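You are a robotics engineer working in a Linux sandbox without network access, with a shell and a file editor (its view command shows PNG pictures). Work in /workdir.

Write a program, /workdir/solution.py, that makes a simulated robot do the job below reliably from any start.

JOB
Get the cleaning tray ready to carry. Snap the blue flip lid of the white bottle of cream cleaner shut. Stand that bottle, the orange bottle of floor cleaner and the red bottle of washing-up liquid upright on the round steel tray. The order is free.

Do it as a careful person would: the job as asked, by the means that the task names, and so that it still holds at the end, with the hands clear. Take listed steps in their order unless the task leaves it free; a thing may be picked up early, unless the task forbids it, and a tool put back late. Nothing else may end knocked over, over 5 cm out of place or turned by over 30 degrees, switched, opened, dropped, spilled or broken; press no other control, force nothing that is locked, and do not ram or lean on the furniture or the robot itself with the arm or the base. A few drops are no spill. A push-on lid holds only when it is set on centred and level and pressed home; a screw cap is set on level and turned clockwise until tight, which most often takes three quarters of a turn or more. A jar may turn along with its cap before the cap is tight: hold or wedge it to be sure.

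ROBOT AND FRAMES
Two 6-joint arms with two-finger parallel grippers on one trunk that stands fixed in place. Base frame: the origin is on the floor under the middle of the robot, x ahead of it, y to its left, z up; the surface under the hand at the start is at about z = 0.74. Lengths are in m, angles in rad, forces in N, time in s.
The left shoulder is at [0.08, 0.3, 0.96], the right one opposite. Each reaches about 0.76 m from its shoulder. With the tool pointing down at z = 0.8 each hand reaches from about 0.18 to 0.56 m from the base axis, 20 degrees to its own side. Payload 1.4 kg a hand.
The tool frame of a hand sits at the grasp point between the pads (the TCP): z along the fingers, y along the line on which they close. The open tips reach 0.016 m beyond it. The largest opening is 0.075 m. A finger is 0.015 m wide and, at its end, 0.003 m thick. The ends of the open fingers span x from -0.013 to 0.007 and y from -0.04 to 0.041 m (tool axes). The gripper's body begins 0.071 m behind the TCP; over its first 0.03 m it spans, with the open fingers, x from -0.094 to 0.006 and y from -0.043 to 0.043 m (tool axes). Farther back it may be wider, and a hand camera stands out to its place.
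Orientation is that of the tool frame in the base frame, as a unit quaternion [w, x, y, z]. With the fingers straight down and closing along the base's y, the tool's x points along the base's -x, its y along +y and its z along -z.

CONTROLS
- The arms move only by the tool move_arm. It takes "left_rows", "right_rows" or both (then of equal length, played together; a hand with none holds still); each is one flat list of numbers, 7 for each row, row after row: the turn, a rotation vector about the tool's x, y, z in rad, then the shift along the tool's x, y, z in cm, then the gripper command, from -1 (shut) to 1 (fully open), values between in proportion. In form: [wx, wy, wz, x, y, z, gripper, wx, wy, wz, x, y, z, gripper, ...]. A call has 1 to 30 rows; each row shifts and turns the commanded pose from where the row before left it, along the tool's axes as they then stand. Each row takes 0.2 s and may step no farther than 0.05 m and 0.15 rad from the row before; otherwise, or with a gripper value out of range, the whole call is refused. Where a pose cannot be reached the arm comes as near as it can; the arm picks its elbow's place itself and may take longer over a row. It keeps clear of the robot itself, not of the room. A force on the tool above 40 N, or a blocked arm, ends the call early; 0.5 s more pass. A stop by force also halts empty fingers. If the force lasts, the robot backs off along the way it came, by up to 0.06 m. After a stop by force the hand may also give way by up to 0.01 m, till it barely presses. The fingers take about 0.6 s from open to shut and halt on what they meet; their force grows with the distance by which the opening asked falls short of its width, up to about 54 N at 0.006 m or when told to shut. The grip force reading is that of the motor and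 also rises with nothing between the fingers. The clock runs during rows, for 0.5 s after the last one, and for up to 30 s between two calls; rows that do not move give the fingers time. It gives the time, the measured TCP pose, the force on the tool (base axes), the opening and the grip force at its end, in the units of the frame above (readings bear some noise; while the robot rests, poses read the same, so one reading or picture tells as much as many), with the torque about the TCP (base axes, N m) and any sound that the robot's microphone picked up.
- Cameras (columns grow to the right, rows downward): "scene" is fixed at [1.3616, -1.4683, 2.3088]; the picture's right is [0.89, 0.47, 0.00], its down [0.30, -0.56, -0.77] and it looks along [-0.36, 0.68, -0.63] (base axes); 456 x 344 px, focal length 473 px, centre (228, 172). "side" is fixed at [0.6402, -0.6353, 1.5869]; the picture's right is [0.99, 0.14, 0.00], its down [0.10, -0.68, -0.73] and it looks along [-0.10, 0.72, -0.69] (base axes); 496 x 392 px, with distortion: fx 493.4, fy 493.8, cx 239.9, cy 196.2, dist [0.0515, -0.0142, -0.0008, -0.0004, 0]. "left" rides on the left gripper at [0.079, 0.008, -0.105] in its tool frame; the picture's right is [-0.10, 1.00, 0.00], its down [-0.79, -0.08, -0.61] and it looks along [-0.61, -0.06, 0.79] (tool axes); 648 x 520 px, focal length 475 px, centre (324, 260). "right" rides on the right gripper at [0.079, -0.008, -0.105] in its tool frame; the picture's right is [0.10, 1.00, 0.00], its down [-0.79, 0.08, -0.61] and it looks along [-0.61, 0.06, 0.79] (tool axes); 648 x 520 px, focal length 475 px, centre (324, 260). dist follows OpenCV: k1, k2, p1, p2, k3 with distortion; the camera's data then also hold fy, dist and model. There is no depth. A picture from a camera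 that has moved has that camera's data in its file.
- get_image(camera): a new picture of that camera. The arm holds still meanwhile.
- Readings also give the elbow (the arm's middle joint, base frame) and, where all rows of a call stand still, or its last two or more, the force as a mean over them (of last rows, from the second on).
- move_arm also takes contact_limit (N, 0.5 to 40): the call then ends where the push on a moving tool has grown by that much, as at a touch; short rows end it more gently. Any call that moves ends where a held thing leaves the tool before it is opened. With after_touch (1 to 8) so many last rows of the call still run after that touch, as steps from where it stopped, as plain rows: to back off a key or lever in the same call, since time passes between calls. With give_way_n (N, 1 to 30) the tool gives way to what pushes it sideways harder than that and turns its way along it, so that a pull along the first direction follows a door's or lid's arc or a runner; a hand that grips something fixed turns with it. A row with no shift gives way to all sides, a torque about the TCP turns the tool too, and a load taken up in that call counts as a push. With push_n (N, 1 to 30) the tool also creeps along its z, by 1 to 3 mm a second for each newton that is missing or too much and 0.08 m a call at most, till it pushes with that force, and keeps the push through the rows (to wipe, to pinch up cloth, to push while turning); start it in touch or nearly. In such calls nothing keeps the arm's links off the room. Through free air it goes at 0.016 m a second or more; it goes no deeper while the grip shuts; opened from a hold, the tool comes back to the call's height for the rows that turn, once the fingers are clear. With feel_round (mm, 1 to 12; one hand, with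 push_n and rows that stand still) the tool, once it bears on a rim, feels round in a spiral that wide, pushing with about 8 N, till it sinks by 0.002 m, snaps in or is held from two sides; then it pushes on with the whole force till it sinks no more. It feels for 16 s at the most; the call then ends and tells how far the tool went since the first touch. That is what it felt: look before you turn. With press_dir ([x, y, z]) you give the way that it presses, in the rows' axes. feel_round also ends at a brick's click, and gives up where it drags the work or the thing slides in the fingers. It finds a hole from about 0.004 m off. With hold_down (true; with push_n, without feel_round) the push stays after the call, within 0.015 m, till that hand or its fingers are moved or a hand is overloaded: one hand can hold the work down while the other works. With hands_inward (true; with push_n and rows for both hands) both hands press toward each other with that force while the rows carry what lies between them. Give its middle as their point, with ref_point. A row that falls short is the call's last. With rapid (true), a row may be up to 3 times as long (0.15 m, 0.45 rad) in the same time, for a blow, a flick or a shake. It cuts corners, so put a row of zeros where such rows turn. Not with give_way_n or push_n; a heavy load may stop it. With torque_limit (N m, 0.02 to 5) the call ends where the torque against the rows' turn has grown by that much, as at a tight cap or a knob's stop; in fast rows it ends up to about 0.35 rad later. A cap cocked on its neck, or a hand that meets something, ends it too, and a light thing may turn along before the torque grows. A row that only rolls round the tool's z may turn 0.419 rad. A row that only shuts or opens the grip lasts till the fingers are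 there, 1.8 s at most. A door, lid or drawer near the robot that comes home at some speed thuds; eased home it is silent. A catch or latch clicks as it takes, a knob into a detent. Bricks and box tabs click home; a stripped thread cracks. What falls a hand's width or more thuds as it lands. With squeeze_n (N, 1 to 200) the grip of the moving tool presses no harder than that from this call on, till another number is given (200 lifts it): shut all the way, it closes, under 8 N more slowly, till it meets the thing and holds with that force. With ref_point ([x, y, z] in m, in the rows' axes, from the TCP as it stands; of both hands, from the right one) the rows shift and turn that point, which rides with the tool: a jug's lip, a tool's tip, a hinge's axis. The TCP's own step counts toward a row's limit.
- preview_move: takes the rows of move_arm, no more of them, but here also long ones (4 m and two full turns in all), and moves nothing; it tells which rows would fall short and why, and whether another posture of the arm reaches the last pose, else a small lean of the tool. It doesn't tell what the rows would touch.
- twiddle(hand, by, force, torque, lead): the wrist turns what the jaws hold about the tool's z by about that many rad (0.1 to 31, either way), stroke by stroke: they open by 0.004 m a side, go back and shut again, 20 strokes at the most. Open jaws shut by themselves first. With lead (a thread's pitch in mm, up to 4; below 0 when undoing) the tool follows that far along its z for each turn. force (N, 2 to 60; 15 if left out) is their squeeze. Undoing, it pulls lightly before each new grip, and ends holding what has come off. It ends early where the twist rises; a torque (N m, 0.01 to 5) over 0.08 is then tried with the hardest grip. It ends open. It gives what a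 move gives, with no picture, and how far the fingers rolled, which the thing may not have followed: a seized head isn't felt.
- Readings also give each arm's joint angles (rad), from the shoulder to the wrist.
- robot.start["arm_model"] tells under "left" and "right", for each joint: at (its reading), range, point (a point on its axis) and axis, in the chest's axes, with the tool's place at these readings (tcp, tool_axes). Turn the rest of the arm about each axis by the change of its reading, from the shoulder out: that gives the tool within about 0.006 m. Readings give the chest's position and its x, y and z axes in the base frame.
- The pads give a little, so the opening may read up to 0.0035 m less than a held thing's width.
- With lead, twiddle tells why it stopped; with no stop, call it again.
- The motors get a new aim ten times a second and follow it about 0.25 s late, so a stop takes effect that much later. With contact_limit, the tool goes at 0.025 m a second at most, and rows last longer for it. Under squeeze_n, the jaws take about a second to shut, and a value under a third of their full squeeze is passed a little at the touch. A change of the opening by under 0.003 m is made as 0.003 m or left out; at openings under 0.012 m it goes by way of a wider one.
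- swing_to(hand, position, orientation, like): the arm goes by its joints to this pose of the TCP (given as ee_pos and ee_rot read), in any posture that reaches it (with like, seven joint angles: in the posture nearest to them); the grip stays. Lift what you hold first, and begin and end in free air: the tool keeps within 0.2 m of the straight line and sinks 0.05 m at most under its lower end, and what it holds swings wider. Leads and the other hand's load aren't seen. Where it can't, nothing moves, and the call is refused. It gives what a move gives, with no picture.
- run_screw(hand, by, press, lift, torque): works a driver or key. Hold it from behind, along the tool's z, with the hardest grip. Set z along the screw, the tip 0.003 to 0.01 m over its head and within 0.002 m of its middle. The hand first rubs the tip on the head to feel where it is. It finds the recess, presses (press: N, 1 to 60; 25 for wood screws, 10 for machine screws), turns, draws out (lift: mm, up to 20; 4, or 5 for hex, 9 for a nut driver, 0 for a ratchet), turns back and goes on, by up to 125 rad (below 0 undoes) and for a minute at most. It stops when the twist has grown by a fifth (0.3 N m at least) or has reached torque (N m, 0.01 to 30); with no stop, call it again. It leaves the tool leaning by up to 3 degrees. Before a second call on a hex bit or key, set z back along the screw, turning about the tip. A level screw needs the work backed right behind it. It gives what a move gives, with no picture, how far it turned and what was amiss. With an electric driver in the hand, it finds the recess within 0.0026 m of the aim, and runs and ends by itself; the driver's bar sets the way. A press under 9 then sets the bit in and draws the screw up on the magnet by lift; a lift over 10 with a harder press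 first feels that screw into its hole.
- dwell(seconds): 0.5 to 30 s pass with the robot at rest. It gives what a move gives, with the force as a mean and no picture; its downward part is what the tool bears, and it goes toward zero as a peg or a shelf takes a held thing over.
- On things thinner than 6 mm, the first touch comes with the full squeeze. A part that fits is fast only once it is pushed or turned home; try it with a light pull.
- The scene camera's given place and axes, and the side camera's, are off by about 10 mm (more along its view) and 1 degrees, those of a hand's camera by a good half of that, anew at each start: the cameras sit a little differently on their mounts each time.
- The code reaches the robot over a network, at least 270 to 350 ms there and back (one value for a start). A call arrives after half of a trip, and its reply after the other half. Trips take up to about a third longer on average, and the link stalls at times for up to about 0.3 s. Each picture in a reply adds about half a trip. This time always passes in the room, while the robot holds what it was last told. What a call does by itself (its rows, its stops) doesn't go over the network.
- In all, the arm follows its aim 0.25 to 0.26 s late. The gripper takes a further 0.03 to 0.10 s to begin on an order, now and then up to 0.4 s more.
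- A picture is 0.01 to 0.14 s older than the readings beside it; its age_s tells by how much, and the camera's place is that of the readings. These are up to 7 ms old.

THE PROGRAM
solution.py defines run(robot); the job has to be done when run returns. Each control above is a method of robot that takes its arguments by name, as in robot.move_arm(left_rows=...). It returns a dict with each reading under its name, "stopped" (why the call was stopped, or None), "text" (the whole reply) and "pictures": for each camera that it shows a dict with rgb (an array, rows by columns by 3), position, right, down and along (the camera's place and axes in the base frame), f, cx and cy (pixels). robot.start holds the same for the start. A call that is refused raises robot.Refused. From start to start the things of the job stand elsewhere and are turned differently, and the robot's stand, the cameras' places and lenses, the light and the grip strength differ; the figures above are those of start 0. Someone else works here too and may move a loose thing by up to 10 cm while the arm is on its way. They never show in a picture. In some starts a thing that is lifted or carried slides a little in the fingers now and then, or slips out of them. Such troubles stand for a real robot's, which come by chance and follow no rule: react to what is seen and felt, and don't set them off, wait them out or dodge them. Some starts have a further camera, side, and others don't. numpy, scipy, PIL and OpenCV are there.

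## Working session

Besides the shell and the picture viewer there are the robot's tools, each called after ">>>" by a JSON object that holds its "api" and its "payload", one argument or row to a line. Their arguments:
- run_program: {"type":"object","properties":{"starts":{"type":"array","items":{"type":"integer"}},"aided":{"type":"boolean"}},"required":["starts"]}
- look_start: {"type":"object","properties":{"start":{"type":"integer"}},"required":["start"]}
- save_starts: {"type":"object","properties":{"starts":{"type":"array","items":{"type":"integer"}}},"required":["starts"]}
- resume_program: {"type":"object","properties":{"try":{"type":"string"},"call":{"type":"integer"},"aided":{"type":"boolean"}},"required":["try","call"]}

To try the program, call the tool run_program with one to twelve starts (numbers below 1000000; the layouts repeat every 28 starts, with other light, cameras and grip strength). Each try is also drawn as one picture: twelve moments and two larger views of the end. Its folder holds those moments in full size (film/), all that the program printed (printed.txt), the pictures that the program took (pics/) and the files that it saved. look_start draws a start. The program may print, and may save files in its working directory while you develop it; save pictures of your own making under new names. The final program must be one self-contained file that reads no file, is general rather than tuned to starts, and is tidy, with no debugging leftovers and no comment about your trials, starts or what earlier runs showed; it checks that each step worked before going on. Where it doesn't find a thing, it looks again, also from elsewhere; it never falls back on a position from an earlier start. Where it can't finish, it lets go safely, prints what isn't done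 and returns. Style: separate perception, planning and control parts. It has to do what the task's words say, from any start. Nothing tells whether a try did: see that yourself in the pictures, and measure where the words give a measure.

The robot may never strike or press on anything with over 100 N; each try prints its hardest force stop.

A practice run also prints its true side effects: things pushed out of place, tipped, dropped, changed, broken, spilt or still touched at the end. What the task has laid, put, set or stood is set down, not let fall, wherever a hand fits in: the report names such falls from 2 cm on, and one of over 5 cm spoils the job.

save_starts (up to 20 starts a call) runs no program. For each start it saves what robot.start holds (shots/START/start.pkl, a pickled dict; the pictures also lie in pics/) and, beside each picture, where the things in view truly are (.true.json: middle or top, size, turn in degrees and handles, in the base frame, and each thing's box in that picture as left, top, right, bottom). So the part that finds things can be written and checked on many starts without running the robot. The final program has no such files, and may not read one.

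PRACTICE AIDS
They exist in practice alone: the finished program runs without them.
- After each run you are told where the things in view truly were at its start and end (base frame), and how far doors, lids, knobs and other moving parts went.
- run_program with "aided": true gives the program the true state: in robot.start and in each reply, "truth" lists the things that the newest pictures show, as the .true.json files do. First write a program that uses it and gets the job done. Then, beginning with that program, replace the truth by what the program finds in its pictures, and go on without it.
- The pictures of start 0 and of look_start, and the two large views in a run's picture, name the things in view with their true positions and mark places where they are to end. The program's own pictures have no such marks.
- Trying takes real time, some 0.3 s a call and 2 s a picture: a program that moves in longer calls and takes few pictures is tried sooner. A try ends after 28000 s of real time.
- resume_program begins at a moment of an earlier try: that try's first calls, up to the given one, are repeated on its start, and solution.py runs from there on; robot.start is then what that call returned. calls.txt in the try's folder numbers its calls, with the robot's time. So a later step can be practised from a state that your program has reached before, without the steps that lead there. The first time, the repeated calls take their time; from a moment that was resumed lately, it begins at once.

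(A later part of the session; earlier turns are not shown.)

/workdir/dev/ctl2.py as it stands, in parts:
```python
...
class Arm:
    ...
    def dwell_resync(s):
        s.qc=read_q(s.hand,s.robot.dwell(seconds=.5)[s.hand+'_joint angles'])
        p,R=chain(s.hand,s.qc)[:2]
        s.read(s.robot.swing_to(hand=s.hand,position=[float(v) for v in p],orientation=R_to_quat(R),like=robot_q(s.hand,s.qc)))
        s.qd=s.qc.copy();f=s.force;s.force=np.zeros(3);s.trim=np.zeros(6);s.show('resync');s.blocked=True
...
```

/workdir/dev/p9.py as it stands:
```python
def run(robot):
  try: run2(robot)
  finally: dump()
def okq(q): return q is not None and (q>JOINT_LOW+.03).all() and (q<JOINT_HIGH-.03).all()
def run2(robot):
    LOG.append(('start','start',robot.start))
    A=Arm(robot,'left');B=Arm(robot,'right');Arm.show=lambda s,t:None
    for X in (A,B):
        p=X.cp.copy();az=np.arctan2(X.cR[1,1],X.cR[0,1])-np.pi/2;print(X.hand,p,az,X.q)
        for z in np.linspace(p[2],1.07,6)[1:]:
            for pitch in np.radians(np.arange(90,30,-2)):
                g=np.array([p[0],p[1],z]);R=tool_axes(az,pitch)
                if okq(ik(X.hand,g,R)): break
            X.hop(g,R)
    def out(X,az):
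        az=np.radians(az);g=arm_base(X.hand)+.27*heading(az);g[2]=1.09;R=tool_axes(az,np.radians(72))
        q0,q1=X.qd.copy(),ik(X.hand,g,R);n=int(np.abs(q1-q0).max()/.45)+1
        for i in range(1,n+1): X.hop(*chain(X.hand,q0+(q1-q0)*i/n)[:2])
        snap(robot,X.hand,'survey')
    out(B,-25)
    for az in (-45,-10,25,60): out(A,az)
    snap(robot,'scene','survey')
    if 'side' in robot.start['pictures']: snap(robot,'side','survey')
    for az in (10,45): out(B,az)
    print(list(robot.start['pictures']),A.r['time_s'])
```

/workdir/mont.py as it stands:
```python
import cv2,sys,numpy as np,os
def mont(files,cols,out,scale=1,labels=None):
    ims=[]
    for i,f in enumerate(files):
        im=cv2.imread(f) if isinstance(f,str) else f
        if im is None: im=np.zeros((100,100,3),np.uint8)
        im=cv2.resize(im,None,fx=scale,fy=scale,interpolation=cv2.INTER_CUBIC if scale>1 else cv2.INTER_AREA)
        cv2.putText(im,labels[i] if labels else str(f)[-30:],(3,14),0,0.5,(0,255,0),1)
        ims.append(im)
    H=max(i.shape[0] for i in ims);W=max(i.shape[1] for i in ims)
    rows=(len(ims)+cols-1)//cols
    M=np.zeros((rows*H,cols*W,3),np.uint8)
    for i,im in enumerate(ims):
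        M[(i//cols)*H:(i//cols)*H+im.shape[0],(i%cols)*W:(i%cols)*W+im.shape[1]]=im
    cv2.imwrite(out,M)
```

>>> {"api": "run_program", "payload": {
  "starts": [112,113,114,115,116,117,118,119,120,121,122,123],
  "aided": true
}}

```text
start 112: the program ran to its end; ended at 32 s after 32 calls; force stops 0; side effects: none; picture: runs/017_start112/film.png
truly, at the start (base frame, m): cream cleaner flip lid middle [0.463, 0.045, 0.964], turned to 110.0 degrees (shut 0.0, open 150.0); cream cleaner middle [0.476, 0.018, 0.843], turned 25.0 degrees; round tray middle [0.67, -0.132, 0.763], turned -62.0 degrees; cleaner bottle middle [0.547, 0.12, 0.864], turned 38.0 degrees; washing-up liquid middle [0.784, 0.207, 0.852], turned 82.0 degrees; lid middle [0.547, 0.12, 0.979], turned 38.0 degrees
truly, at the end (base frame, m): cream cleaner flip lid middle [0.463, 0.045, 0.964], turned to 110.0 degrees (shut 0.0, open 150.0); cream cleaner middle [0.476, 0.018, 0.843], turned 25.0 degrees; round tray middle [0.67, -0.132, 0.763], turned -62.0 degrees; cleaner bottle middle [0.547, 0.12, 0.864], turned 38.0 degrees; washing-up liquid middle [0.784, 0.207, 0.852], turned 82.0 degrees; lid middle [0.547, 0.12, 0.979], turned 38.0 degrees
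truly, parts that move: cream cleaner flip lid turns from 0 (shut) to 150 (open) degrees: 110 at the start, 110 to 110 on the way, 110 at the end
left [0.3943 0.2973 0.8911] -0.007922347206942293 [-0.005   0.461   1.613   1.079  -0.0068  0.003 ]
right [ 0.398  -0.2996  0.8842] 0.00797417801600031 [ 0.005   0.468   1.628   1.042  -0.0072 -0.003 ]
['scene', 'right', 'left', 'side'] 24.7

start 113: the program ran to its end; ended at 34 s after 32 calls; force stops 0; side effects: none; picture: runs/017_start113/film.png
truly, at the start (base frame, m): cream cleaner flip lid middle [0.501, -0.206, 0.964], turned to 110.0 degrees (shut 0.0, open 150.0); cream cleaner middle [0.489, -0.234, 0.843], turned -23.0 degrees; round tray middle [0.805, -0.112, 0.763], turned -56.0 degrees; cleaner bottle middle [0.543, 0.095, 0.864], turned 0.0 degrees; washing-up liquid middle [0.79, 0.233, 0.852], turned 69.0 degrees; lid middle [0.543, 0.095, 0.979], turned 0.0 degrees
truly, at the end (base frame, m): cream cleaner flip lid middle [0.501, -0.206, 0.964], turned to 110.0 degrees (shut 0.0, open 150.0); cream cleaner middle [0.489, -0.234, 0.843], turned -23.0 degrees; round tray middle [0.805, -0.112, 0.763], turned -56.0 degrees; cleaner bottle middle [0.543, 0.095, 0.864], turned 0.0 degrees; washing-up liquid middle [0.79, 0.233, 0.852], turned 69.0 degrees; lid middle [0.543, 0.095, 0.979], turned 0.0 degrees
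truly, parts that move: cream cleaner flip lid turns from 0 (shut) to 150 (open) degrees: 110 at the start, 110 to 110 on the way, 110 at the end
left [0.3977 0.2994 0.885 ] -0.009981340769296354 [-0.005   0.466   1.628   1.044   0.0052  0.005 ]
right [ 0.3064 -0.2998  0.8842] 0.00798653922689141 [ 0.005   0.14    2.065   0.934  -0.0052 -0.003 ]
['scene', 'right', 'left', 'side'] 25.6

start 114: the program ran to its end; ended at 31 s after 32 calls; force stops 0; side effects: none; picture: runs/017_start114/film.png
truly, at the start (base frame, m): cream cleaner flip lid middle [0.484, -0.121, 0.964], turned to 110.0 degrees (shut 0.0, open 150.0); cream cleaner middle [0.457, -0.135, 0.843], turned -62.0 degrees; round tray middle [0.812, 0.139, 0.763], turned -149.0 degrees; cleaner bottle middle [0.52, 0.041, 0.864], turned -108.0 degrees; washing-up liquid middle [0.414, 0.237, 0.852], turned -136.0 degrees; lid middle [0.52, 0.041, 0.979], turned -108.0 degrees
truly, at the end (base frame, m): cream cleaner flip lid middle [0.484, -0.121, 0.964], turned to 110.0 degrees (shut 0.0, open 150.0); cream cleaner middle [0.457, -0.135, 0.843], turned -62.0 degrees; round tray middle [0.812, 0.139, 0.763], turned -149.0 degrees; cleaner bottle middle [0.52, 0.041, 0.864], turned -108.0 degrees; washing-up liquid middle [0.414, 0.237, 0.852], turned -136.0 degrees; lid middle [0.52, 0.041, 0.979], turned -108.0 degrees
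truly, parts that move: cream cleaner flip lid turns from 0 (shut) to 150 (open) degrees: 110 at the start, 110 to 110 on the way, 110 at the end
left [0.4986 0.2994 0.8695] -0.007972313952381072 [-0.003   0.911   0.946   1.276   0.0032  0.005 ]
right [ 0.3977 -0.3007  0.885 ] -0.001975533125323281 [-0.005   0.466   1.628   1.044   0.0068 -0.003 ]
['scene', 'right', 'left', 'side'] 23.6

start 115: the program ran to its end; ended at 32 s after 32 calls; force stops 0; side effects: none; picture: runs/017_start115/film.png
truly, at the start (base frame, m): cream cleaner flip lid middle [0.54, 0.011, 0.964], turned to 110.0 degrees (shut 0.0, open 150.0); cream cleaner middle [0.532, 0.04, 0.843], turned -166.0 degrees; round tray middle [0.757, -0.26, 0.763], turned -58.0 degrees; cleaner bottle middle [0.581, 0.139, 0.864], turned -62.0 degrees; washing-up liquid middle [0.771, 0.192, 0.852], turned -72.0 degrees; lid middle [0.581, 0.139, 0.979], turned -62.0 degrees
truly, at the end (base frame, m): cream cleaner flip lid middle [0.54, 0.011, 0.964], turned to 110.0 degrees (shut 0.0, open 150.0); cream cleaner middle [0.532, 0.04, 0.843], turned -166.0 degrees; round tray middle [0.757, -0.26, 0.763], turned -58.0 degrees; cleaner bottle middle [0.581, 0.139, 0.864], turned -62.0 degrees; washing-up liquid middle [0.771, 0.192, 0.852], turned -72.0 degrees; lid middle [0.581, 0.139, 0.979], turned -62.0 degrees
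truly, parts that move: cream cleaner flip lid turns from 0 (shut) to 150 (open) degrees: 110 at the start, 110 to 110 on the way, 110 at the end
left [0.3946 0.2994 0.8886] -0.0049547169984685 [-0.      0.463   1.62    1.068  -0.0048  0.005 ]
right [ 0.3968 -0.3027  0.8846] -5.328156411188445e-06 [-0.003   0.466   1.63    1.045  -0.0092 -0.003 ]
['scene', 'right', 'left', 'side'] 24.2

start 116: the program ran to its end; ended at 39 s after 36 calls; force stops 0; side effects: none; picture: runs/017_start116/film.png
truly, at the start (base frame, m): cream cleaner flip lid middle [0.399, 0.338, 0.964], turned to 110.0 degrees (shut 0.0, open 150.0); cream cleaner middle [0.424, 0.356, 0.843], turned 126.0 degrees; round tray middle [0.574, 0.713, 0.763], turned -121.0 degrees; cleaner bottle middle [0.317, 0.602, 0.864], turned 139.0 degrees; washing-up liquid middle [0.294, 0.744, 0.852], turned 55.0 degrees; lid middle [0.317, 0.602, 0.979], turned 139.0 degrees
truly, at the end (base frame, m): cream cleaner flip lid middle [0.399, 0.338, 0.964], turned to 110.0 degrees (shut 0.0, open 150.0); cream cleaner middle [0.424, 0.356, 0.843], turned 126.0 degrees; round tray middle [0.574, 0.713, 0.763], turned -121.0 degrees; cleaner bottle middle [0.317, 0.602, 0.864], turned 139.0 degrees; washing-up liquid middle [0.294, 0.744, 0.852], turned 55.0 degrees; lid middle [0.317, 0.602, 0.979], turned 139.0 degrees
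truly, parts that move: cream cleaner flip lid turns from 0 (shut) to 150 (open) degrees: 110 at the start, 110 to 110 on the way, 110 at the end
left [0.182  0.6303 0.8688] 0.011966324312702836 [1.098  0.443  1.733  0.96   0.0172 1.086 ]
right [ 0.3973 -0.3001  0.8844] 0.0030028991441966024 [-0.002   0.468   1.628   1.045   0.0048 -0.005 ]
['scene', 'right', 'left', 'side'] 31.0

start 117: the program ran to its end; ended at 32 s after 32 calls; force stops 0; side effects: none; picture: runs/017_start117/film.png
truly, at the start (base frame, m): cream cleaner flip lid middle [0.552, -0.272, 0.964], turned to 110.0 degrees (shut 0.0, open 150.0); cream cleaner middle [0.532, -0.249, 0.843], turned -138.0 degrees; round tray middle [0.782, -0.021, 0.763], turned 12.0 degrees; cleaner bottle middle [0.495, -0.043, 0.864], turned -88.0 degrees; washing-up liquid middle [0.592, 0.217, 0.852], turned 178.0 degrees; lid middle [0.495, -0.043, 0.979], turned -88.0 degrees
truly, at the end (base frame, m): cream cleaner flip lid middle [0.552, -0.272, 0.964], turned to 110.0 degrees (shut 0.0, open 150.0); cream cleaner middle [0.532, -0.249, 0.843], turned -138.0 degrees; round tray middle [0.782, -0.021, 0.763], turned 12.0 degrees; cleaner bottle middle [0.495, -0.043, 0.864], turned -88.0 degrees; washing-up liquid middle [0.592, 0.217, 0.852], turned 178.0 degrees; lid middle [0.495, -0.043, 0.979], turned -88.0 degrees
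truly, parts that move: cream cleaner flip lid turns from 0 (shut) to 150 (open) degrees: 110 at the start, 110 to 110 on the way, 110 at the end
left [0.3997 0.2999 0.886 ] -0.004110479317561255 [ 0.003   0.464   1.625   1.04   -0.0088  0.007 ]
right [ 0.3977 -0.3003  0.885 ] 1.724662619206896e-05 [-0.003   0.466   1.628   1.044   0.0048 -0.003 ]
['scene', 'right', 'left', 'side'] 24.7

start 118: the program ran to its end; ended at 33 s after 32 calls; force stops 0; side effects: none; picture: runs/017_start118/film.png
truly, at the start (base frame, m): cream cleaner flip lid middle [0.699, -0.25, 0.964], turned to 110.0 degrees (shut 0.0, open 150.0); cream cleaner middle [0.67, -0.257, 0.843], turned -78.0 degrees; round tray middle [0.713, 0.1, 0.763], turned 162.0 degrees; cleaner bottle middle [0.467, -0.103, 0.864], turned -43.0 degrees; washing-up liquid middle [0.329, 0.013, 0.852], turned 47.0 degrees; lid middle [0.467, -0.103, 0.979], turned -43.0 degrees
truly, at the end (base frame, m): cream cleaner flip lid middle [0.699, -0.25, 0.964], turned to 110.0 degrees (shut 0.0, open 150.0); cream cleaner middle [0.67, -0.257, 0.843], turned -78.0 degrees; round tray middle [0.713, 0.1, 0.763], turned 162.0 degrees; cleaner bottle middle [0.467, -0.103, 0.864], turned -43.0 degrees; washing-up liquid middle [0.329, 0.013, 0.852], turned 47.0 degrees; lid middle [0.467, -0.103, 0.979], turned -43.0 degrees
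truly, parts that move: cream cleaner flip lid turns from 0 (shut) to 150 (open) degrees: 110 at the start, 110 to 110 on the way, 110 at the end
left [0.3983 0.3008 0.8844] -3.1275504307259894e-05 [ 0.005   0.468   1.627   1.042  -0.0068  0.005 ]
right [ 0.3975 -0.3003  0.8845] 1.724662619206896e-05 [-0.003   0.466   1.63    1.042   0.0048 -0.003 ]
['scene', 'right', 'left', 'side'] 25.0

start 119: the program ran to its end; ended at 32 s after 32 calls; force stops 0; side effects: none; picture: runs/017_start119/film.png
truly, at the start (base frame, m): cream cleaner flip lid middle [0.478, -0.079, 0.964], turned to 110.0 degrees (shut 0.0, open 150.0); cream cleaner middle [0.479, -0.049, 0.843], turned 178.0 degrees; round tray middle [0.8, -0.131, 0.763], turned 96.0 degrees; cleaner bottle middle [0.595, 0.148, 0.864], turned -33.0 degrees; washing-up liquid middle [0.806, 0.378, 0.852], turned 0.0 degrees; lid middle [0.595, 0.148, 0.979], turned -33.0 degrees
truly, at the end (base frame, m): cream cleaner flip lid middle [0.478, -0.079, 0.964], turned to 110.0 degrees (shut 0.0, open 150.0); cream cleaner middle [0.479, -0.049, 0.843], turned 178.0 degrees; round tray middle [0.8, -0.131, 0.763], turned 96.0 degrees; cleaner bottle middle [0.595, 0.148, 0.864], turned -33.0 degrees; washing-up liquid middle [0.806, 0.378, 0.852], turned 0.0 degrees; lid middle [0.595, 0.148, 0.979], turned -33.0 degrees
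truly, parts that move: cream cleaner flip lid turns from 0 (shut) to 150 (open) degrees: 110 at the start, 110 to 110 on the way, 110 at the end
left [0.398  0.2971 0.8863] -0.01202680290357172 [-0.007   0.464   1.625   1.047  -0.0048  0.005 ]
right [ 0.3977 -0.303   0.885 ] -0.002025821983999476 [-0.005   0.466   1.628   1.044  -0.0072 -0.003 ]
['scene', 'right', 'left', 'side'] 24.6

start 120: the program ran to its end; ended at 34 s after 32 calls; force stops 0; side effects: none; picture: runs/017_start120/film.png
truly, at the start (base frame, m): cream cleaner flip lid middle [0.504, 0.051, 0.964], turned to 110.0 degrees (shut 0.0, open 150.0); cream cleaner middle [0.478, 0.035, 0.843], turned -59.0 degrees; round tray middle [0.742, 0.09, 0.763], turned -98.0 degrees; cleaner bottle middle [0.38, 0.227, 0.864], turned 23.0 degrees; washing-up liquid middle [0.354, 0.358, 0.852], turned -45.0 degrees; lid middle [0.38, 0.227, 0.979], turned 23.0 degrees
truly, at the end (base frame, m): cream cleaner flip lid middle [0.504, 0.051, 0.964], turned to 110.0 degrees (shut 0.0, open 150.0); cream cleaner middle [0.478, 0.035, 0.843], turned -59.0 degrees; round tray middle [0.742, 0.09, 0.763], turned -98.0 degrees; cleaner bottle middle [0.38, 0.227, 0.864], turned 23.0 degrees; washing-up liquid middle [0.354, 0.358, 0.852], turned -45.0 degrees; lid middle [0.38, 0.227, 0.979], turned 23.0 degrees
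truly, parts that move: cream cleaner flip lid turns from 0 (shut) to 150 (open) degrees: 110 at the start, 110 to 110 on the way, 110 at the end
left [0.4964 0.3024 0.8594] -0.002007385994761579 [0.003  0.916  0.979  1.248  0.0052 0.005 ]
right [ 0.3975 -0.3004  0.8843] 1.4196605536698215e-05 [-0.005   0.468   1.628   1.044   0.0088 -0.005 ]
['scene', 'right', 'left', 'side'] 25.6

start 121: the program ran to its end; ended at 32 s after 32 calls; force stops 0; side effects: none; picture: runs/017_start121/film.png
truly, at the start (base frame, m): cream cleaner flip lid middle [0.536, -0.276, 0.964], turned to 110.0 degrees (shut 0.0, open 150.0); cream cleaner middle [0.512, -0.257, 0.843], turned -128.0 degrees; round tray middle [0.754, -0.201, 0.763], turned 179.0 degrees; cleaner bottle middle [0.58, 0.029, 0.864], turned -173.0 degrees; washing-up liquid middle [0.573, 0.2, 0.852], turned 29.0 degrees; lid middle [0.58, 0.029, 0.979], turned -173.0 degrees
truly, at the end (base frame, m): cream cleaner flip lid middle [0.536, -0.276, 0.964], turned to 110.0 degrees (shut 0.0, open 150.0); cream cleaner middle [0.512, -0.257, 0.843], turned -128.0 degrees; round tray middle [0.754, -0.201, 0.763], turned 179.0 degrees; cleaner bottle middle [0.58, 0.029, 0.864], turned -173.0 degrees; washing-up liquid middle [0.573, 0.2, 0.852], turned 29.0 degrees; lid middle [0.58, 0.029, 0.979], turned -173.0 degrees
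truly, parts that move: cream cleaner flip lid turns from 0 (shut) to 150 (open) degrees: 110 at the start, 110 to 110 on the way, 110 at the end
left [0.3985 0.2994 0.8851] -0.0030580755260740666 [ 0.002   0.466   1.627   1.042  -0.0088  0.005 ]
right [ 0.306  -0.2994  0.884 ] 0.005007689921307845 [ 0.      0.14    2.066   0.934   0.0048 -0.005 ]
['scene', 'right', 'left', 'side'] 24.6

start 122: the program ran to its end; ended at 33 s after 32 calls; force stops 0; side effects: none; picture: runs/017_start122/film.png
truly, at the start (base frame, m): cream cleaner flip lid middle [0.325, 0.202, 0.964], turned to 110.0 degrees (shut 0.0, open 150.0); cream cleaner middle [0.315, 0.173, 0.843], turned -18.0 degrees; round tray middle [0.705, 0.09, 0.763], turned -33.0 degrees; cleaner bottle middle [0.49, 0.375, 0.864], turned -88.0 degrees; washing-up liquid middle [0.634, 0.482, 0.852], turned -28.0 degrees; lid middle [0.49, 0.375, 0.979], turned -88.0 degrees
truly, at the end (base frame, m): cream cleaner flip lid middle [0.325, 0.202, 0.964], turned to 110.0 degrees (shut 0.0, open 150.0); cream cleaner middle [0.315, 0.173, 0.843], turned -18.0 degrees; round tray middle [0.705, 0.09, 0.763], turned -33.0 degrees; cleaner bottle middle [0.49, 0.375, 0.864], turned -88.0 degrees; washing-up liquid middle [0.634, 0.482, 0.852], turned -28.0 degrees; lid middle [0.49, 0.375, 0.979], turned -88.0 degrees
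truly, parts that move: cream cleaner flip lid turns from 0 (shut) to 150 (open) degrees: 110 at the start, 110 to 110 on the way, 110 at the end
left [0.306  0.3018 0.884 ] -0.0019917738405710317 [0.003  0.14   2.066  0.934  0.0052 0.005 ]
right [ 0.3986 -0.3027  0.8836] -0.002034330348087421 [-0.005   0.468   1.63    1.037  -0.0052 -0.003 ]
['scene', 'right', 'left', 'side'] 25.2

start 123: the program ran to its end; ended at 32 s after 33 calls; force stops 0; side effects: none; picture: runs/017_start123/film.png
truly, at the start (base frame, m): cream cleaner flip lid middle [0.441, -0.288, 0.964], turned to 110.0 degrees (shut 0.0, open 150.0); cream cleaner middle [0.415, -0.272, 0.843], turned -121.0 degrees; round tray middle [0.822, -0.18, 0.763], turned 58.0 degrees; cleaner bottle middle [0.491, -0.16, 0.864], turned -5.0 degrees; washing-up liquid middle [0.556, 0.206, 0.852], turned -155.0 degrees; lid middle [0.491, -0.16, 0.979], turned -5.0 degrees
truly, at the end (base frame, m): cream cleaner flip lid middle [0.441, -0.288, 0.964], turned to 110.0 degrees (shut 0.0, open 150.0); cream cleaner middle [0.415, -0.272, 0.843], turned -121.0 degrees; round tray middle [0.822, -0.18, 0.763], turned 58.0 degrees; cleaner bottle middle [0.491, -0.16, 0.864], turned -5.0 degrees; washing-up liquid middle [0.556, 0.206, 0.852], turned -155.0 degrees; lid middle [0.491, -0.16, 0.979], turned -5.0 degrees
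truly, parts that move: cream cleaner flip lid turns from 0 (shut) to 150 (open) degrees: 110 at the start, 110 to 110 on the way, 110 at the end
left [0.398  0.3001 0.8852] -0.0020312755043072617 [ 0.003   0.466   1.627   1.044  -0.0068  0.005 ]
right [ 0.496  -0.301   0.8735] 0.0020229420839519285 [ 0.      0.913   0.929   1.304  -0.0052 -0.002 ]
['scene', 'right', 'left', 'side'] 24.9
```

```bash
cd /workdir; python -c "
from mont import mont
import pickle,cv2
L=pickle.load(open('runs/017_start120/log.pkl','rb'))
ims=[];lab=[]
for tag,cam,r in L:
    if tag=='survey':
        im=r['pictures'][cam]['rgb'][:,:,::-1].copy()
        if cam in('left','right'): im=im[::-1,::-1].copy()
        ims.append(im);lab.append(cam)
mont(ims,3,'v/a.png',0.75,lab)
"
```

```text
(no output)
```

View /workdir/v/a.png

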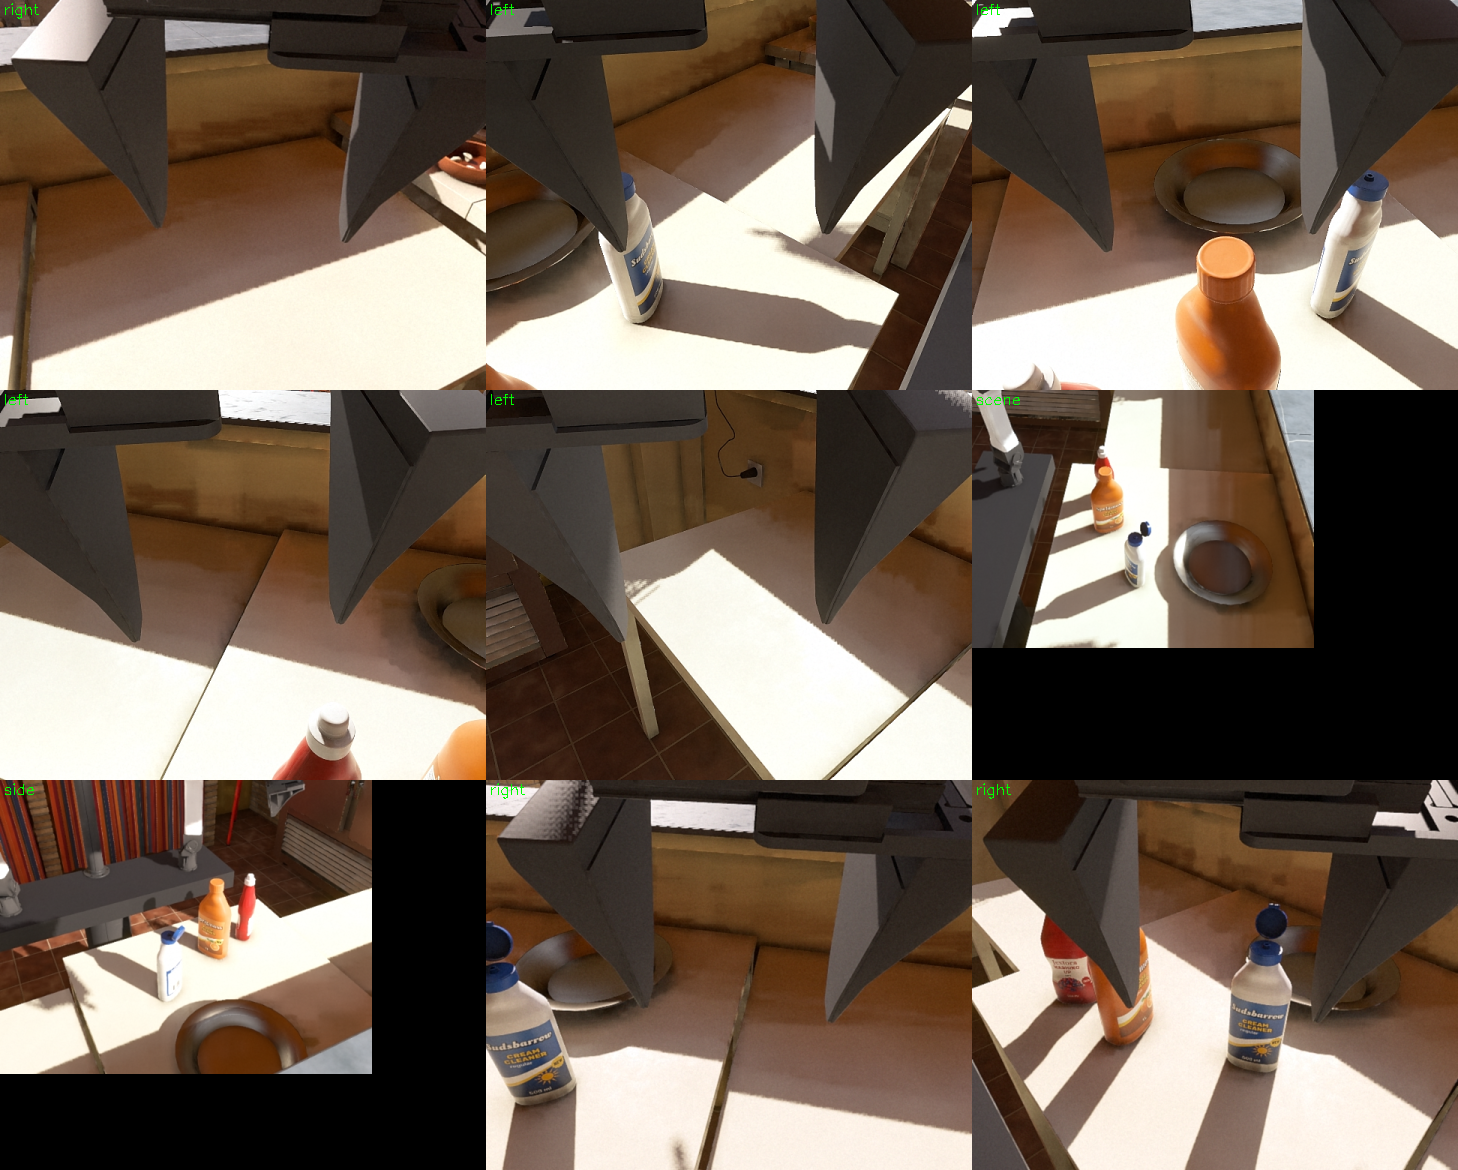

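```bash
cd /workdir; sed -i 's/;print(X.hand,p,az,X.q)//; /print(list(robot.start/d' dev/p9.py; cat dev/kin2.py dev/ctl2.py dev/p9.py > solution.py
```

```text
(no output)
```

>>> {"api": "run_program", "payload": {
  "starts": [124,125,126,127,128,129,130,131],
  "aided": true
}}

```text
start 124: the program ran to its end; ended at 34 s after 32 calls; force stops 0; side effects: none; picture: runs/018_start124/film.png
truly, at the start (base frame, m): cream cleaner flip lid middle [0.529, -0.008, 0.964], turned to 110.0 degrees (shut 0.0, open 150.0); cream cleaner middle [0.507, 0.013, 0.843], turned -134.0 degrees; round tray middle [0.76, -0.301, 0.763], turned -29.0 degrees; cleaner bottle middle [0.612, 0.135, 0.864], turned -21.0 degrees; washing-up liquid middle [0.754, 0.182, 0.852], turned -24.0 degrees; lid middle [0.612, 0.135, 0.979], turned -21.0 degrees
truly, at the end (base frame, m): cream cleaner flip lid middle [0.529, -0.008, 0.964], turned to 110.0 degrees (shut 0.0, open 150.0); cream cleaner middle [0.507, 0.013, 0.843], turned -134.0 degrees; round tray middle [0.76, -0.301, 0.763], turned -29.0 degrees; cleaner bottle middle [0.612, 0.135, 0.864], turned -21.0 degrees; washing-up liquid middle [0.754, 0.182, 0.852], turned -24.0 degrees; lid middle [0.612, 0.135, 0.979], turned -21.0 degrees
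truly, parts that move: cream cleaner flip lid turns from 0 (shut) to 150 (open) degrees: 110 at the start, 110 to 110 on the way, 110 at the end

start 125: the program ran to its end; ended at 31 s after 32 calls; force stops 0; side effects: none; picture: runs/018_start125/film.png
truly, at the start (base frame, m): cream cleaner flip lid middle [0.497, 0.124, 0.964], turned to 110.0 degrees (shut 0.0, open 150.0); cream cleaner middle [0.479, 0.1, 0.843], turned -37.0 degrees; round tray middle [0.685, 0.443, 0.763], turned -100.0 degrees; cleaner bottle middle [0.409, 0.2, 0.864], turned 57.0 degrees; washing-up liquid middle [0.369, 0.496, 0.852], turned 105.0 degrees; lid middle [0.409, 0.2, 0.979], turned 57.0 degrees
truly, at the end (base frame, m): cream cleaner flip lid middle [0.497, 0.124, 0.964], turned to 110.0 degrees (shut 0.0, open 150.0); cream cleaner middle [0.479, 0.1, 0.843], turned -37.0 degrees; round tray middle [0.685, 0.443, 0.763], turned -100.0 degrees; cleaner bottle middle [0.409, 0.2, 0.864], turned 57.0 degrees; washing-up liquid middle [0.369, 0.496, 0.852], turned 105.0 degrees; lid middle [0.409, 0.2, 0.979], turned 57.0 degrees
truly, parts that move: cream cleaner flip lid turns from 0 (shut) to 150 (open) degrees: 110 at the start, 110 to 110 on the way, 110 at the end

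start 126: the program ran to its end; ended at 34 s after 32 calls; force stops 0; side effects: none; picture: runs/018_start126/film.png
truly, at the start (base frame, m): cream cleaner flip lid middle [0.535, 0.047, 0.964], turned to 110.0 degrees (shut 0.0, open 150.0); cream cleaner middle [0.553, 0.023, 0.843], turned 36.0 degrees; round tray middle [0.691, 0.296, 0.763], turned 93.0 degrees; cleaner bottle middle [0.326, 0.121, 0.864], turned -2.0 degrees; washing-up liquid middle [0.177, 0.505, 0.852], turned 137.0 degrees; lid middle [0.326, 0.121, 0.979], turned -2.0 degrees
truly, at the end (base frame, m): cream cleaner flip lid middle [0.535, 0.047, 0.964], turned to 110.0 degrees (shut 0.0, open 150.0); cream cleaner middle [0.553, 0.023, 0.843], turned 36.0 degrees; round tray middle [0.691, 0.296, 0.763], turned 93.0 degrees; cleaner bottle middle [0.326, 0.121, 0.864], turned -2.0 degrees; washing-up liquid middle [0.177, 0.505, 0.852], turned 137.0 degrees; lid middle [0.326, 0.121, 0.979], turned -2.0 degrees
truly, parts that move: cream cleaner flip lid turns from 0 (shut) to 150 (open) degrees: 110 at the start, 110 to 110 on the way, 110 at the end

start 127: the program ran to its end; ended at 32 s after 32 calls; force stops 0; side effects: none; picture: runs/018_start127/film.png
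truly, at the start (base frame, m): cream cleaner flip lid middle [0.524, -0.166, 0.964], turned to 110.0 degrees (shut 0.0, open 150.0); cream cleaner middle [0.494, -0.162, 0.843], turned -98.0 degrees; round tray middle [0.735, 0.138, 0.763], turned 90.0 degrees; cleaner bottle middle [0.511, 0.184, 0.864], turned -96.0 degrees; washing-up liquid middle [0.354, 0.29, 0.852], turned -174.0 degrees; lid middle [0.511, 0.184, 0.979], turned -96.0 degrees
truly, at the end (base frame, m): cream cleaner flip lid middle [0.524, -0.166, 0.964], turned to 110.0 degrees (shut 0.0, open 150.0); cream cleaner middle [0.494, -0.162, 0.843], turned -98.0 degrees; round tray middle [0.735, 0.138, 0.763], turned 90.0 degrees; cleaner bottle middle [0.511, 0.184, 0.864], turned -96.0 degrees; washing-up liquid middle [0.354, 0.29, 0.852], turned -174.0 degrees; lid middle [0.511, 0.184, 0.979], turned -96.0 degrees
truly, parts that move: cream cleaner flip lid turns from 0 (shut) to 150 (open) degrees: 110 at the start, 110 to 110 on the way, 110 at the end

start 128: the program ran to its end; ended at 32 s after 32 calls; force stops 0; side effects: none; picture: runs/018_start128/film.png
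truly, at the start (base frame, m): cream cleaner flip lid middle [0.641, -0.187, 0.964], turned to 110.0 degrees (shut 0.0, open 150.0); cream cleaner middle [0.629, -0.158, 0.843], turned -158.0 degrees; round tray middle [0.79, 0.081, 0.763], turned -137.0 degrees; cleaner bottle middle [0.484, 0.068, 0.864], turned 73.0 degrees; washing-up liquid middle [0.473, 0.24, 0.852], turned -14.0 degrees; lid middle [0.484, 0.068, 0.979], turned 73.0 degrees
truly, at the end (base frame, m): cream cleaner flip lid middle [0.641, -0.187, 0.964], turned to 110.0 degrees (shut 0.0, open 150.0); cream cleaner middle [0.629, -0.158, 0.843], turned -158.0 degrees; round tray middle [0.79, 0.081, 0.763], turned -137.0 degrees; cleaner bottle middle [0.484, 0.068, 0.864], turned 73.0 degrees; washing-up liquid middle [0.473, 0.24, 0.852], turned -14.0 degrees; lid middle [0.484, 0.068, 0.979], turned 73.0 degrees
truly, parts that move: cream cleaner flip lid turns from 0 (shut) to 150 (open) degrees: 110 at the start, 110 to 110 on the way, 110 at the end

start 129: the program ran to its end; ended at 33 s after 32 calls; force stops 0; side effects: none; picture: runs/018_start129/film.png
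truly, at the start (base frame, m): cream cleaner flip lid middle [0.529, -0.136, 0.964], turned to 110.0 degrees (shut 0.0, open 150.0); cream cleaner middle [0.499, -0.13, 0.843], turned -101.0 degrees; round tray middle [0.761, -0.027, 0.763], turned 128.0 degrees; cleaner bottle middle [0.315, 0.217, 0.864], turned -180.0 degrees; washing-up liquid middle [0.361, 0.304, 0.852], turned 176.0 degrees; lid middle [0.315, 0.217, 0.979], turned -180.0 degrees
truly, at the end (base frame, m): cream cleaner flip lid middle [0.529, -0.136, 0.964], turned to 110.0 degrees (shut 0.0, open 150.0); cream cleaner middle [0.499, -0.13, 0.843], turned -101.0 degrees; round tray middle [0.761, -0.027, 0.763], turned 128.0 degrees; cleaner bottle middle [0.315, 0.217, 0.864], turned -180.0 degrees; washing-up liquid middle [0.361, 0.304, 0.852], turned 176.0 degrees; lid middle [0.315, 0.217, 0.979], turned -180.0 degrees
truly, parts that move: cream cleaner flip lid turns from 0 (shut) to 150 (open) degrees: 110 at the start, 110 to 110 on the way, 110 at the end

start 130: the program ran to its end; ended at 32 s after 32 calls; force stops 0; side effects: none; picture: runs/018_start130/film.png
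truly, at the start (base frame, m): cream cleaner flip lid middle [0.493, -0.076, 0.964], turned to 110.0 degrees (shut 0.0, open 150.0); cream cleaner middle [0.52, -0.062, 0.843], turned 118.0 degrees; round tray middle [0.788, -0.034, 0.763], turned -75.0 degrees; cleaner bottle middle [0.524, 0.08, 0.864], turned 98.0 degrees; washing-up liquid middle [0.507, 0.21, 0.852], turned 1.0 degrees; lid middle [0.524, 0.08, 0.979], turned 98.0 degrees
truly, at the end (base frame, m): cream cleaner flip lid middle [0.493, -0.076, 0.964], turned to 110.0 degrees (shut 0.0, open 150.0); cream cleaner middle [0.52, -0.062, 0.843], turned 118.0 degrees; round tray middle [0.788, -0.034, 0.763], turned -75.0 degrees; cleaner bottle middle [0.524, 0.08, 0.864], turned 98.0 degrees; washing-up liquid middle [0.507, 0.21, 0.852], turned 1.0 degrees; lid middle [0.524, 0.08, 0.979], turned 98.0 degrees
truly, parts that move: cream cleaner flip lid turns from 0 (shut) to 150 (open) degrees: 110 at the start, 110 to 110 on the way, 110 at the end

start 131: the program ran to its end; ended at 34 s after 32 calls; force stops 0; side effects: none; picture: runs/018_start131/film.png
truly, at the start (base frame, m): cream cleaner flip lid middle [0.521, -0.136, 0.964], turned to 110.0 degrees (shut 0.0, open 150.0); cream cleaner middle [0.491, -0.139, 0.843], turned -84.0 degrees; round tray middle [0.741, -0.042, 0.763], turned -63.0 degrees; cleaner bottle middle [0.464, 0.233, 0.864], turned 157.0 degrees; washing-up liquid middle [0.664, 0.298, 0.852], turned 25.0 degrees; lid middle [0.464, 0.233, 0.979], turned 157.0 degrees
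truly, at the end (base frame, m): cream cleaner flip lid middle [0.521, -0.136, 0.964], turned to 110.0 degrees (shut 0.0, open 150.0); cream cleaner middle [0.491, -0.139, 0.843], turned -84.0 degrees; round tray middle [0.741, -0.042, 0.763], turned -63.0 degrees; cleaner bottle middle [0.464, 0.233, 0.864], turned 157.0 degrees; washing-up liquid middle [0.664, 0.298, 0.852], turned 25.0 degrees; lid middle [0.464, 0.233, 0.979], turned 157.0 degrees
truly, parts that move: cream cleaner flip lid turns from 0 (shut) to 150 (open) degrees: 110 at the start, 110 to 110 on the way, 110 at the end
```

>>> {"api": "run_program", "payload": {
  "starts": [132,133,134,135,136,137,138,139],
  "aided": true
}}

```text
start 132: the program ran to its end; ended at 31 s after 32 calls; force stops 0; side effects: none; picture: runs/019_start132/film.png
truly, at the start (base frame, m): cream cleaner flip lid middle [0.662, -0.178, 0.964], turned to 110.0 degrees (shut 0.0, open 150.0); cream cleaner middle [0.632, -0.173, 0.843], turned -100.0 degrees; round tray middle [0.666, 0.223, 0.763], turned -27.0 degrees; cleaner bottle middle [0.482, -0.075, 0.864], turned -55.0 degrees; washing-up liquid middle [0.457, 0.085, 0.852], turned -25.0 degrees; lid middle [0.482, -0.075, 0.979], turned -55.0 degrees
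truly, at the end (base frame, m): cream cleaner flip lid middle [0.662, -0.178, 0.964], turned to 110.0 degrees (shut 0.0, open 150.0); cream cleaner middle [0.632, -0.173, 0.843], turned -100.0 degrees; round tray middle [0.666, 0.223, 0.763], turned -27.0 degrees; cleaner bottle middle [0.482, -0.075, 0.864], turned -55.0 degrees; washing-up liquid middle [0.457, 0.085, 0.852], turned -25.0 degrees; lid middle [0.482, -0.075, 0.979], turned -55.0 degrees
truly, parts that move: cream cleaner flip lid turns from 0 (shut) to 150 (open) degrees: 110 at the start, 110 to 110 on the way, 110 at the end

start 133: the program ran to its end; ended at 31 s after 32 calls; force stops 0; side effects: none; picture: runs/019_start133/film.png
truly, at the start (base frame, m): cream cleaner flip lid middle [0.537, -0.025, 0.964], turned to 110.0 degrees (shut 0.0, open 150.0); cream cleaner middle [0.523, 0.002, 0.843], turned -151.0 degrees; round tray middle [0.758, -0.238, 0.763], turned 70.0 degrees; cleaner bottle middle [0.668, 0.162, 0.864], turned 93.0 degrees; washing-up liquid middle [0.797, 0.135, 0.852], turned -46.0 degrees; lid middle [0.668, 0.162, 0.979], turned 93.0 degrees
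truly, at the end (base frame, m): cream cleaner flip lid middle [0.537, -0.025, 0.964], turned to 110.0 degrees (shut 0.0, open 150.0); cream cleaner middle [0.523, 0.002, 0.843], turned -151.0 degrees; round tray middle [0.758, -0.238, 0.763], turned 70.0 degrees; cleaner bottle middle [0.668, 0.162, 0.864], turned 93.0 degrees; washing-up liquid middle [0.797, 0.135, 0.852], turned -46.0 degrees
truly, parts that move: cream cleaner flip lid turns from 0 (shut) to 150 (open) degrees: 110 at the start, 110 to 110 on the way, 110 at the end

start 134: the program ran to its end; ended at 32 s after 32 calls; force stops 0; side effects: none; picture: runs/019_start134/film.png
truly, at the start (base frame, m): cream cleaner flip lid middle [0.468, -0.019, 0.964], turned to 110.0 degrees (shut 0.0, open 150.0); cream cleaner middle [0.46, 0.011, 0.843], turned -164.0 degrees; round tray middle [0.822, -0.193, 0.763], turned -24.0 degrees; cleaner bottle middle [0.673, 0.122, 0.864], turned -8.0 degrees; washing-up liquid middle [0.803, 0.259, 0.852], turned 139.0 degrees; lid middle [0.673, 0.122, 0.979], turned -8.0 degrees
truly, at the end (base frame, m): cream cleaner flip lid middle [0.468, -0.019, 0.964], turned to 110.0 degrees (shut 0.0, open 150.0); cream cleaner middle [0.46, 0.011, 0.843], turned -164.0 degrees; round tray middle [0.822, -0.193, 0.763], turned -24.0 degrees; cleaner bottle middle [0.673, 0.122, 0.864], turned -8.0 degrees; washing-up liquid middle [0.803, 0.259, 0.852], turned 139.0 degrees
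truly, parts that move: cream cleaner flip lid turns from 0 (shut) to 150 (open) degrees: 110 at the start, 110 to 110 on the way, 110 at the end

start 135: the program ran to its end; ended at 32 s after 32 calls; force stops 0; side effects: none; picture: runs/019_start135/film.png
truly, at the start (base frame, m): cream cleaner flip lid middle [0.509, -0.232, 0.964], turned to 110.0 degrees (shut 0.0, open 150.0); cream cleaner middle [0.479, -0.227, 0.843], turned -100.0 degrees; round tray middle [0.789, 0.03, 0.763], turned 106.0 degrees; cleaner bottle middle [0.49, 0.084, 0.864], turned -115.0 degrees; washing-up liquid middle [0.488, 0.303, 0.852], turned 7.0 degrees; lid middle [0.49, 0.084, 0.979], turned -115.0 degrees
truly, at the end (base frame, m): cream cleaner flip lid middle [0.509, -0.232, 0.964], turned to 110.0 degrees (shut 0.0, open 150.0); cream cleaner middle [0.479, -0.227, 0.843], turned -100.0 degrees; round tray middle [0.789, 0.03, 0.763], turned 106.0 degrees; cleaner bottle middle [0.49, 0.084, 0.864], turned -115.0 degrees; washing-up liquid middle [0.488, 0.303, 0.852], turned 7.0 degrees; lid middle [0.49, 0.084, 0.979], turned -115.0 degrees
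truly, parts that move: cream cleaner flip lid turns from 0 (shut) to 150 (open) degrees: 110 at the start, 110 to 110 on the way, 110 at the end

start 136: the program ran to its end; ended at 31 s after 32 calls; force stops 0; side effects: none; picture: runs/019_start136/film.png
truly, at the start (base frame, m): cream cleaner flip lid middle [0.777, -0.272, 0.964], turned to 110.0 degrees (shut 0.0, open 150.0); cream cleaner middle [0.778, -0.242, 0.843], turned 178.0 degrees; round tray middle [0.798, 0.144, 0.763], turned 28.0 degrees; cleaner bottle middle [0.57, -0.105, 0.864], turned 84.0 degrees; washing-up liquid middle [0.383, 0.136, 0.852], turned 16.0 degrees; lid middle [0.57, -0.105, 0.979], turned 84.0 degrees
truly, at the end (base frame, m): cream cleaner flip lid middle [0.777, -0.272, 0.964], turned to 110.0 degrees (shut 0.0, open 150.0); cream cleaner middle [0.778, -0.242, 0.843], turned 178.0 degrees; round tray middle [0.798, 0.144, 0.763], turned 28.0 degrees; cleaner bottle middle [0.57, -0.105, 0.864], turned 84.0 degrees; washing-up liquid middle [0.383, 0.136, 0.852], turned 16.0 degrees; lid middle [0.57, -0.105, 0.979], turned 84.0 degrees
truly, parts that move: cream cleaner flip lid turns from 0 (shut) to 150 (open) degrees: 110 at the start, 110 to 110 on the way, 110 at the end

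start 137: the program ran to its end; ended at 31 s after 32 calls; force stops 0; side effects: none; picture: runs/019_start137/film.png
truly, at the start (base frame, m): cream cleaner flip lid middle [0.426, -0.059, 0.964], turned to 110.0 degrees (shut 0.0, open 150.0); cream cleaner middle [0.433, -0.089, 0.843], turned 12.0 degrees; round tray middle [0.747, -0.165, 0.763], turned 28.0 degrees; cleaner bottle middle [0.598, 0.094, 0.864], turned 21.0 degrees; washing-up liquid middle [0.778, 0.277, 0.852], turned 118.0 degrees; lid middle [0.598, 0.094, 0.979], turned 21.0 degrees
truly, at the end (base frame, m): cream cleaner flip lid middle [0.426, -0.059, 0.964], turned to 110.0 degrees (shut 0.0, open 150.0); cream cleaner middle [0.433, -0.089, 0.843], turned 12.0 degrees; round tray middle [0.747, -0.165, 0.763], turned 28.0 degrees; cleaner bottle middle [0.598, 0.094, 0.864], turned 21.0 degrees; washing-up liquid middle [0.778, 0.277, 0.852], turned 118.0 degrees; lid middle [0.598, 0.094, 0.979], turned 21.0 degrees
truly, parts that move: cream cleaner flip lid turns from 0 (shut) to 150 (open) degrees: 110 at the start, 110 to 110 on the way, 110 at the end

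start 138: the program ran to its end; ended at 32 s after 32 calls; force stops 0; side effects: none; picture: runs/019_start138/film.png
truly, at the start (base frame, m): cream cleaner flip lid middle [0.451, 0.019, 0.964], turned to 110.0 degrees (shut 0.0, open 150.0); cream cleaner middle [0.463, 0.047, 0.843], turned 157.0 degrees; round tray middle [0.689, -0.173, 0.763], turned -2.0 degrees; cleaner bottle middle [0.565, 0.111, 0.864], turned 93.0 degrees; washing-up liquid middle [0.626, 0.256, 0.852], turned -82.0 degrees; lid middle [0.565, 0.111, 0.979], turned 93.0 degrees
truly, at the end (base frame, m): cream cleaner flip lid middle [0.451, 0.019, 0.964], turned to 110.0 degrees (shut 0.0, open 150.0); cream cleaner middle [0.463, 0.047, 0.843], turned 157.0 degrees; round tray middle [0.689, -0.173, 0.763], turned -2.0 degrees; cleaner bottle middle [0.565, 0.111, 0.864], turned 93.0 degrees; washing-up liquid middle [0.626, 0.256, 0.852], turned -82.0 degrees; lid middle [0.565, 0.111, 0.979], turned 93.0 degrees
truly, parts that move: cream cleaner flip lid turns from 0 (shut) to 150 (open) degrees: 110 at the start, 110 to 110 on the way, 110 at the end

start 139: the program ran to its end; ended at 33 s after 33 calls; force stops 0; side effects: none; picture: runs/019_start139/film.png
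truly, at the start (base frame, m): cream cleaner flip lid middle [0.418, -0.304, 0.964], turned to 110.0 degrees (shut 0.0, open 150.0); cream cleaner middle [0.443, -0.321, 0.843], turned 56.0 degrees; round tray middle [0.794, -0.262, 0.763], turned -18.0 degrees; cleaner bottle middle [0.421, -0.153, 0.864], turned -15.0 degrees; washing-up liquid middle [0.583, 0.027, 0.852], turned -129.0 degrees; lid middle [0.421, -0.153, 0.979], turned -15.0 degrees
truly, at the end (base frame, m): cream cleaner flip lid middle [0.418, -0.304, 0.964], turned to 110.0 degrees (shut 0.0, open 150.0); cream cleaner middle [0.443, -0.321, 0.843], turned 56.0 degrees; round tray middle [0.794, -0.262, 0.763], turned -18.0 degrees; cleaner bottle middle [0.421, -0.153, 0.864], turned -15.0 degrees; washing-up liquid middle [0.583, 0.027, 0.852], turned -129.0 degrees; lid middle [0.421, -0.153, 0.979], turned -15.0 degrees
truly, parts that move: cream cleaner flip lid turns from 0 (shut) to 150 (open) degrees: 110 at the start, 110 to 110 on the way, 110 at the end
```

```bash
cd /workdir; cat > dev/data.py <<'E'
import pickle,glob,numpy as np,sys,cv2
sys.path.insert(0,'/workdir');sys.path.insert(0,'/workdir/dev')
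from mont import mont
np.set_printoptions(precision=4,suppress=True,linewidth=200)
NAMES={'cream cleaner':'white','cleaner bottle':'orange','washing-up liquid':'red','round tray':'tray','cream cleaner flip lid':'lid'}
def tr(lst): return {NAMES[x['name']]:x for x in lst if x['name'] in NAMES}
def load(d):
    L=pickle.load(open(d+'/log.pkl','rb'));out=[]
    for tag,cam,r in L:
        if cam in('left','right','scene','side') and 'pictures' in r:
            out.append(dict(run=d,cam=cam,pic=r['pictures'][cam],q=r.get('q',{}),gap=r.get('gap',{}),force=r.get('force',{}),truth=tr(r.get('truth',[])),tag=tag))
    return out
def surveys(): return sorted(glob.glob('/workdir/runs/01[789]_start1*'),key=lambda s:s[-3:])
def proj(pic,P):
    R=np.array([pic['right'],pic['down'],pic['along']]);c=(P-np.array(pic['position']))@R.T
    return np.stack([c[...,0]/c[...,2]*pic['f']+pic['cx'],c[...,1]/c[...,2]*pic['f']+pic['cy']],-1),c[...,2]
E
cat > dev/t1.py <<'E'
from data import *
import sys
name=sys.argv[1]
rows=[]
for d in sorted(glob.glob('/workdir/runs/0*')):
    try: V=load(d)
    except Exception as e: continue
    for v in V:
        if v['cam'] not in('left','right') or name not in v['truth']: continue
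        t=v['truth'][name]
        if t['tilt']>0: continue
        c=np.array(t['centre']);p=np.array(v['pic']['position']);dd=p-c
        uv,z=proj(v['pic'],np.array([[c[0],c[1],.75],[c[0],c[1],.98]]))
        if (z<0).any() or (uv[:,0]<120).any() or (uv[:,0]>530).any() or (uv[:,1]<10).any() or (uv[:,1]>350).any(): continue
        rel=(np.degrees(np.arctan2(dd[1],dd[0]))-t['yaw'])%180
        rows.append((np.linalg.norm(dd),rel,np.degrees(np.arcsin(dd[2]/np.linalg.norm(dd))),v,t))
ims=[];lab=[]
for target in (90,0):
    sel=sorted([r for r in rows if abs((r[1]-target+90)%180-90)<14],key=lambda r:r[0]+r[2]/100)
    seen=set()
    for dist,rel,el,v,t in sel:
        if v['run'] in seen: continue
        seen.add(v['run'])
        c=np.array(t['centre']);p=np.array(v['pic']['position']);dd=p-c;h=np.array([-dd[1],dd[0],0]);h/=np.linalg.norm(h)
        s=3000;X,Z=np.meshgrid(np.arange(-.07,.07,1/s),np.arange(.27,-.03,-1/s))
        P=np.array([c[0],c[1],.74])+X[...,None]*h+Z[...,None]*np.array([0,0,1.])
        uv,_=proj(v['pic'],P);im=cv2.remap(v['pic']['rgb'][:,:,::-1],uv[...,0].astype('f4'),uv[...,1].astype('f4'),cv2.INTER_CUBIC).copy()
        for k in range(-2,27,2):
            y=int((.27-k/100)*s);cv2.line(im,(0,y),(25,y),(0,255,0));cv2.putText(im,str(k),(26,y+4),0,.4,(0,255,0))
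        for k in range(-6,7):
            x=int((k/100+.07)*s);cv2.line(im,(x,880),(x,900),(0,255,0))
        ims.append(im);lab.append(f"{v['run'][-12:]} d{dist:.2f} rel{rel:.0f} el{el:.0f}")
        if len(seen)==2: break
mont(ims,4,'/workdir/v/a.png',1,lab)
E
cd dev; python t1.py red; cp ../v/a.png ../v/red.png;python t1.py orange; cp ../v/a.png ../v/orange.png;python t1.py white; cp ../v/a.png ../v/white.png
```

```text
(no output)
```

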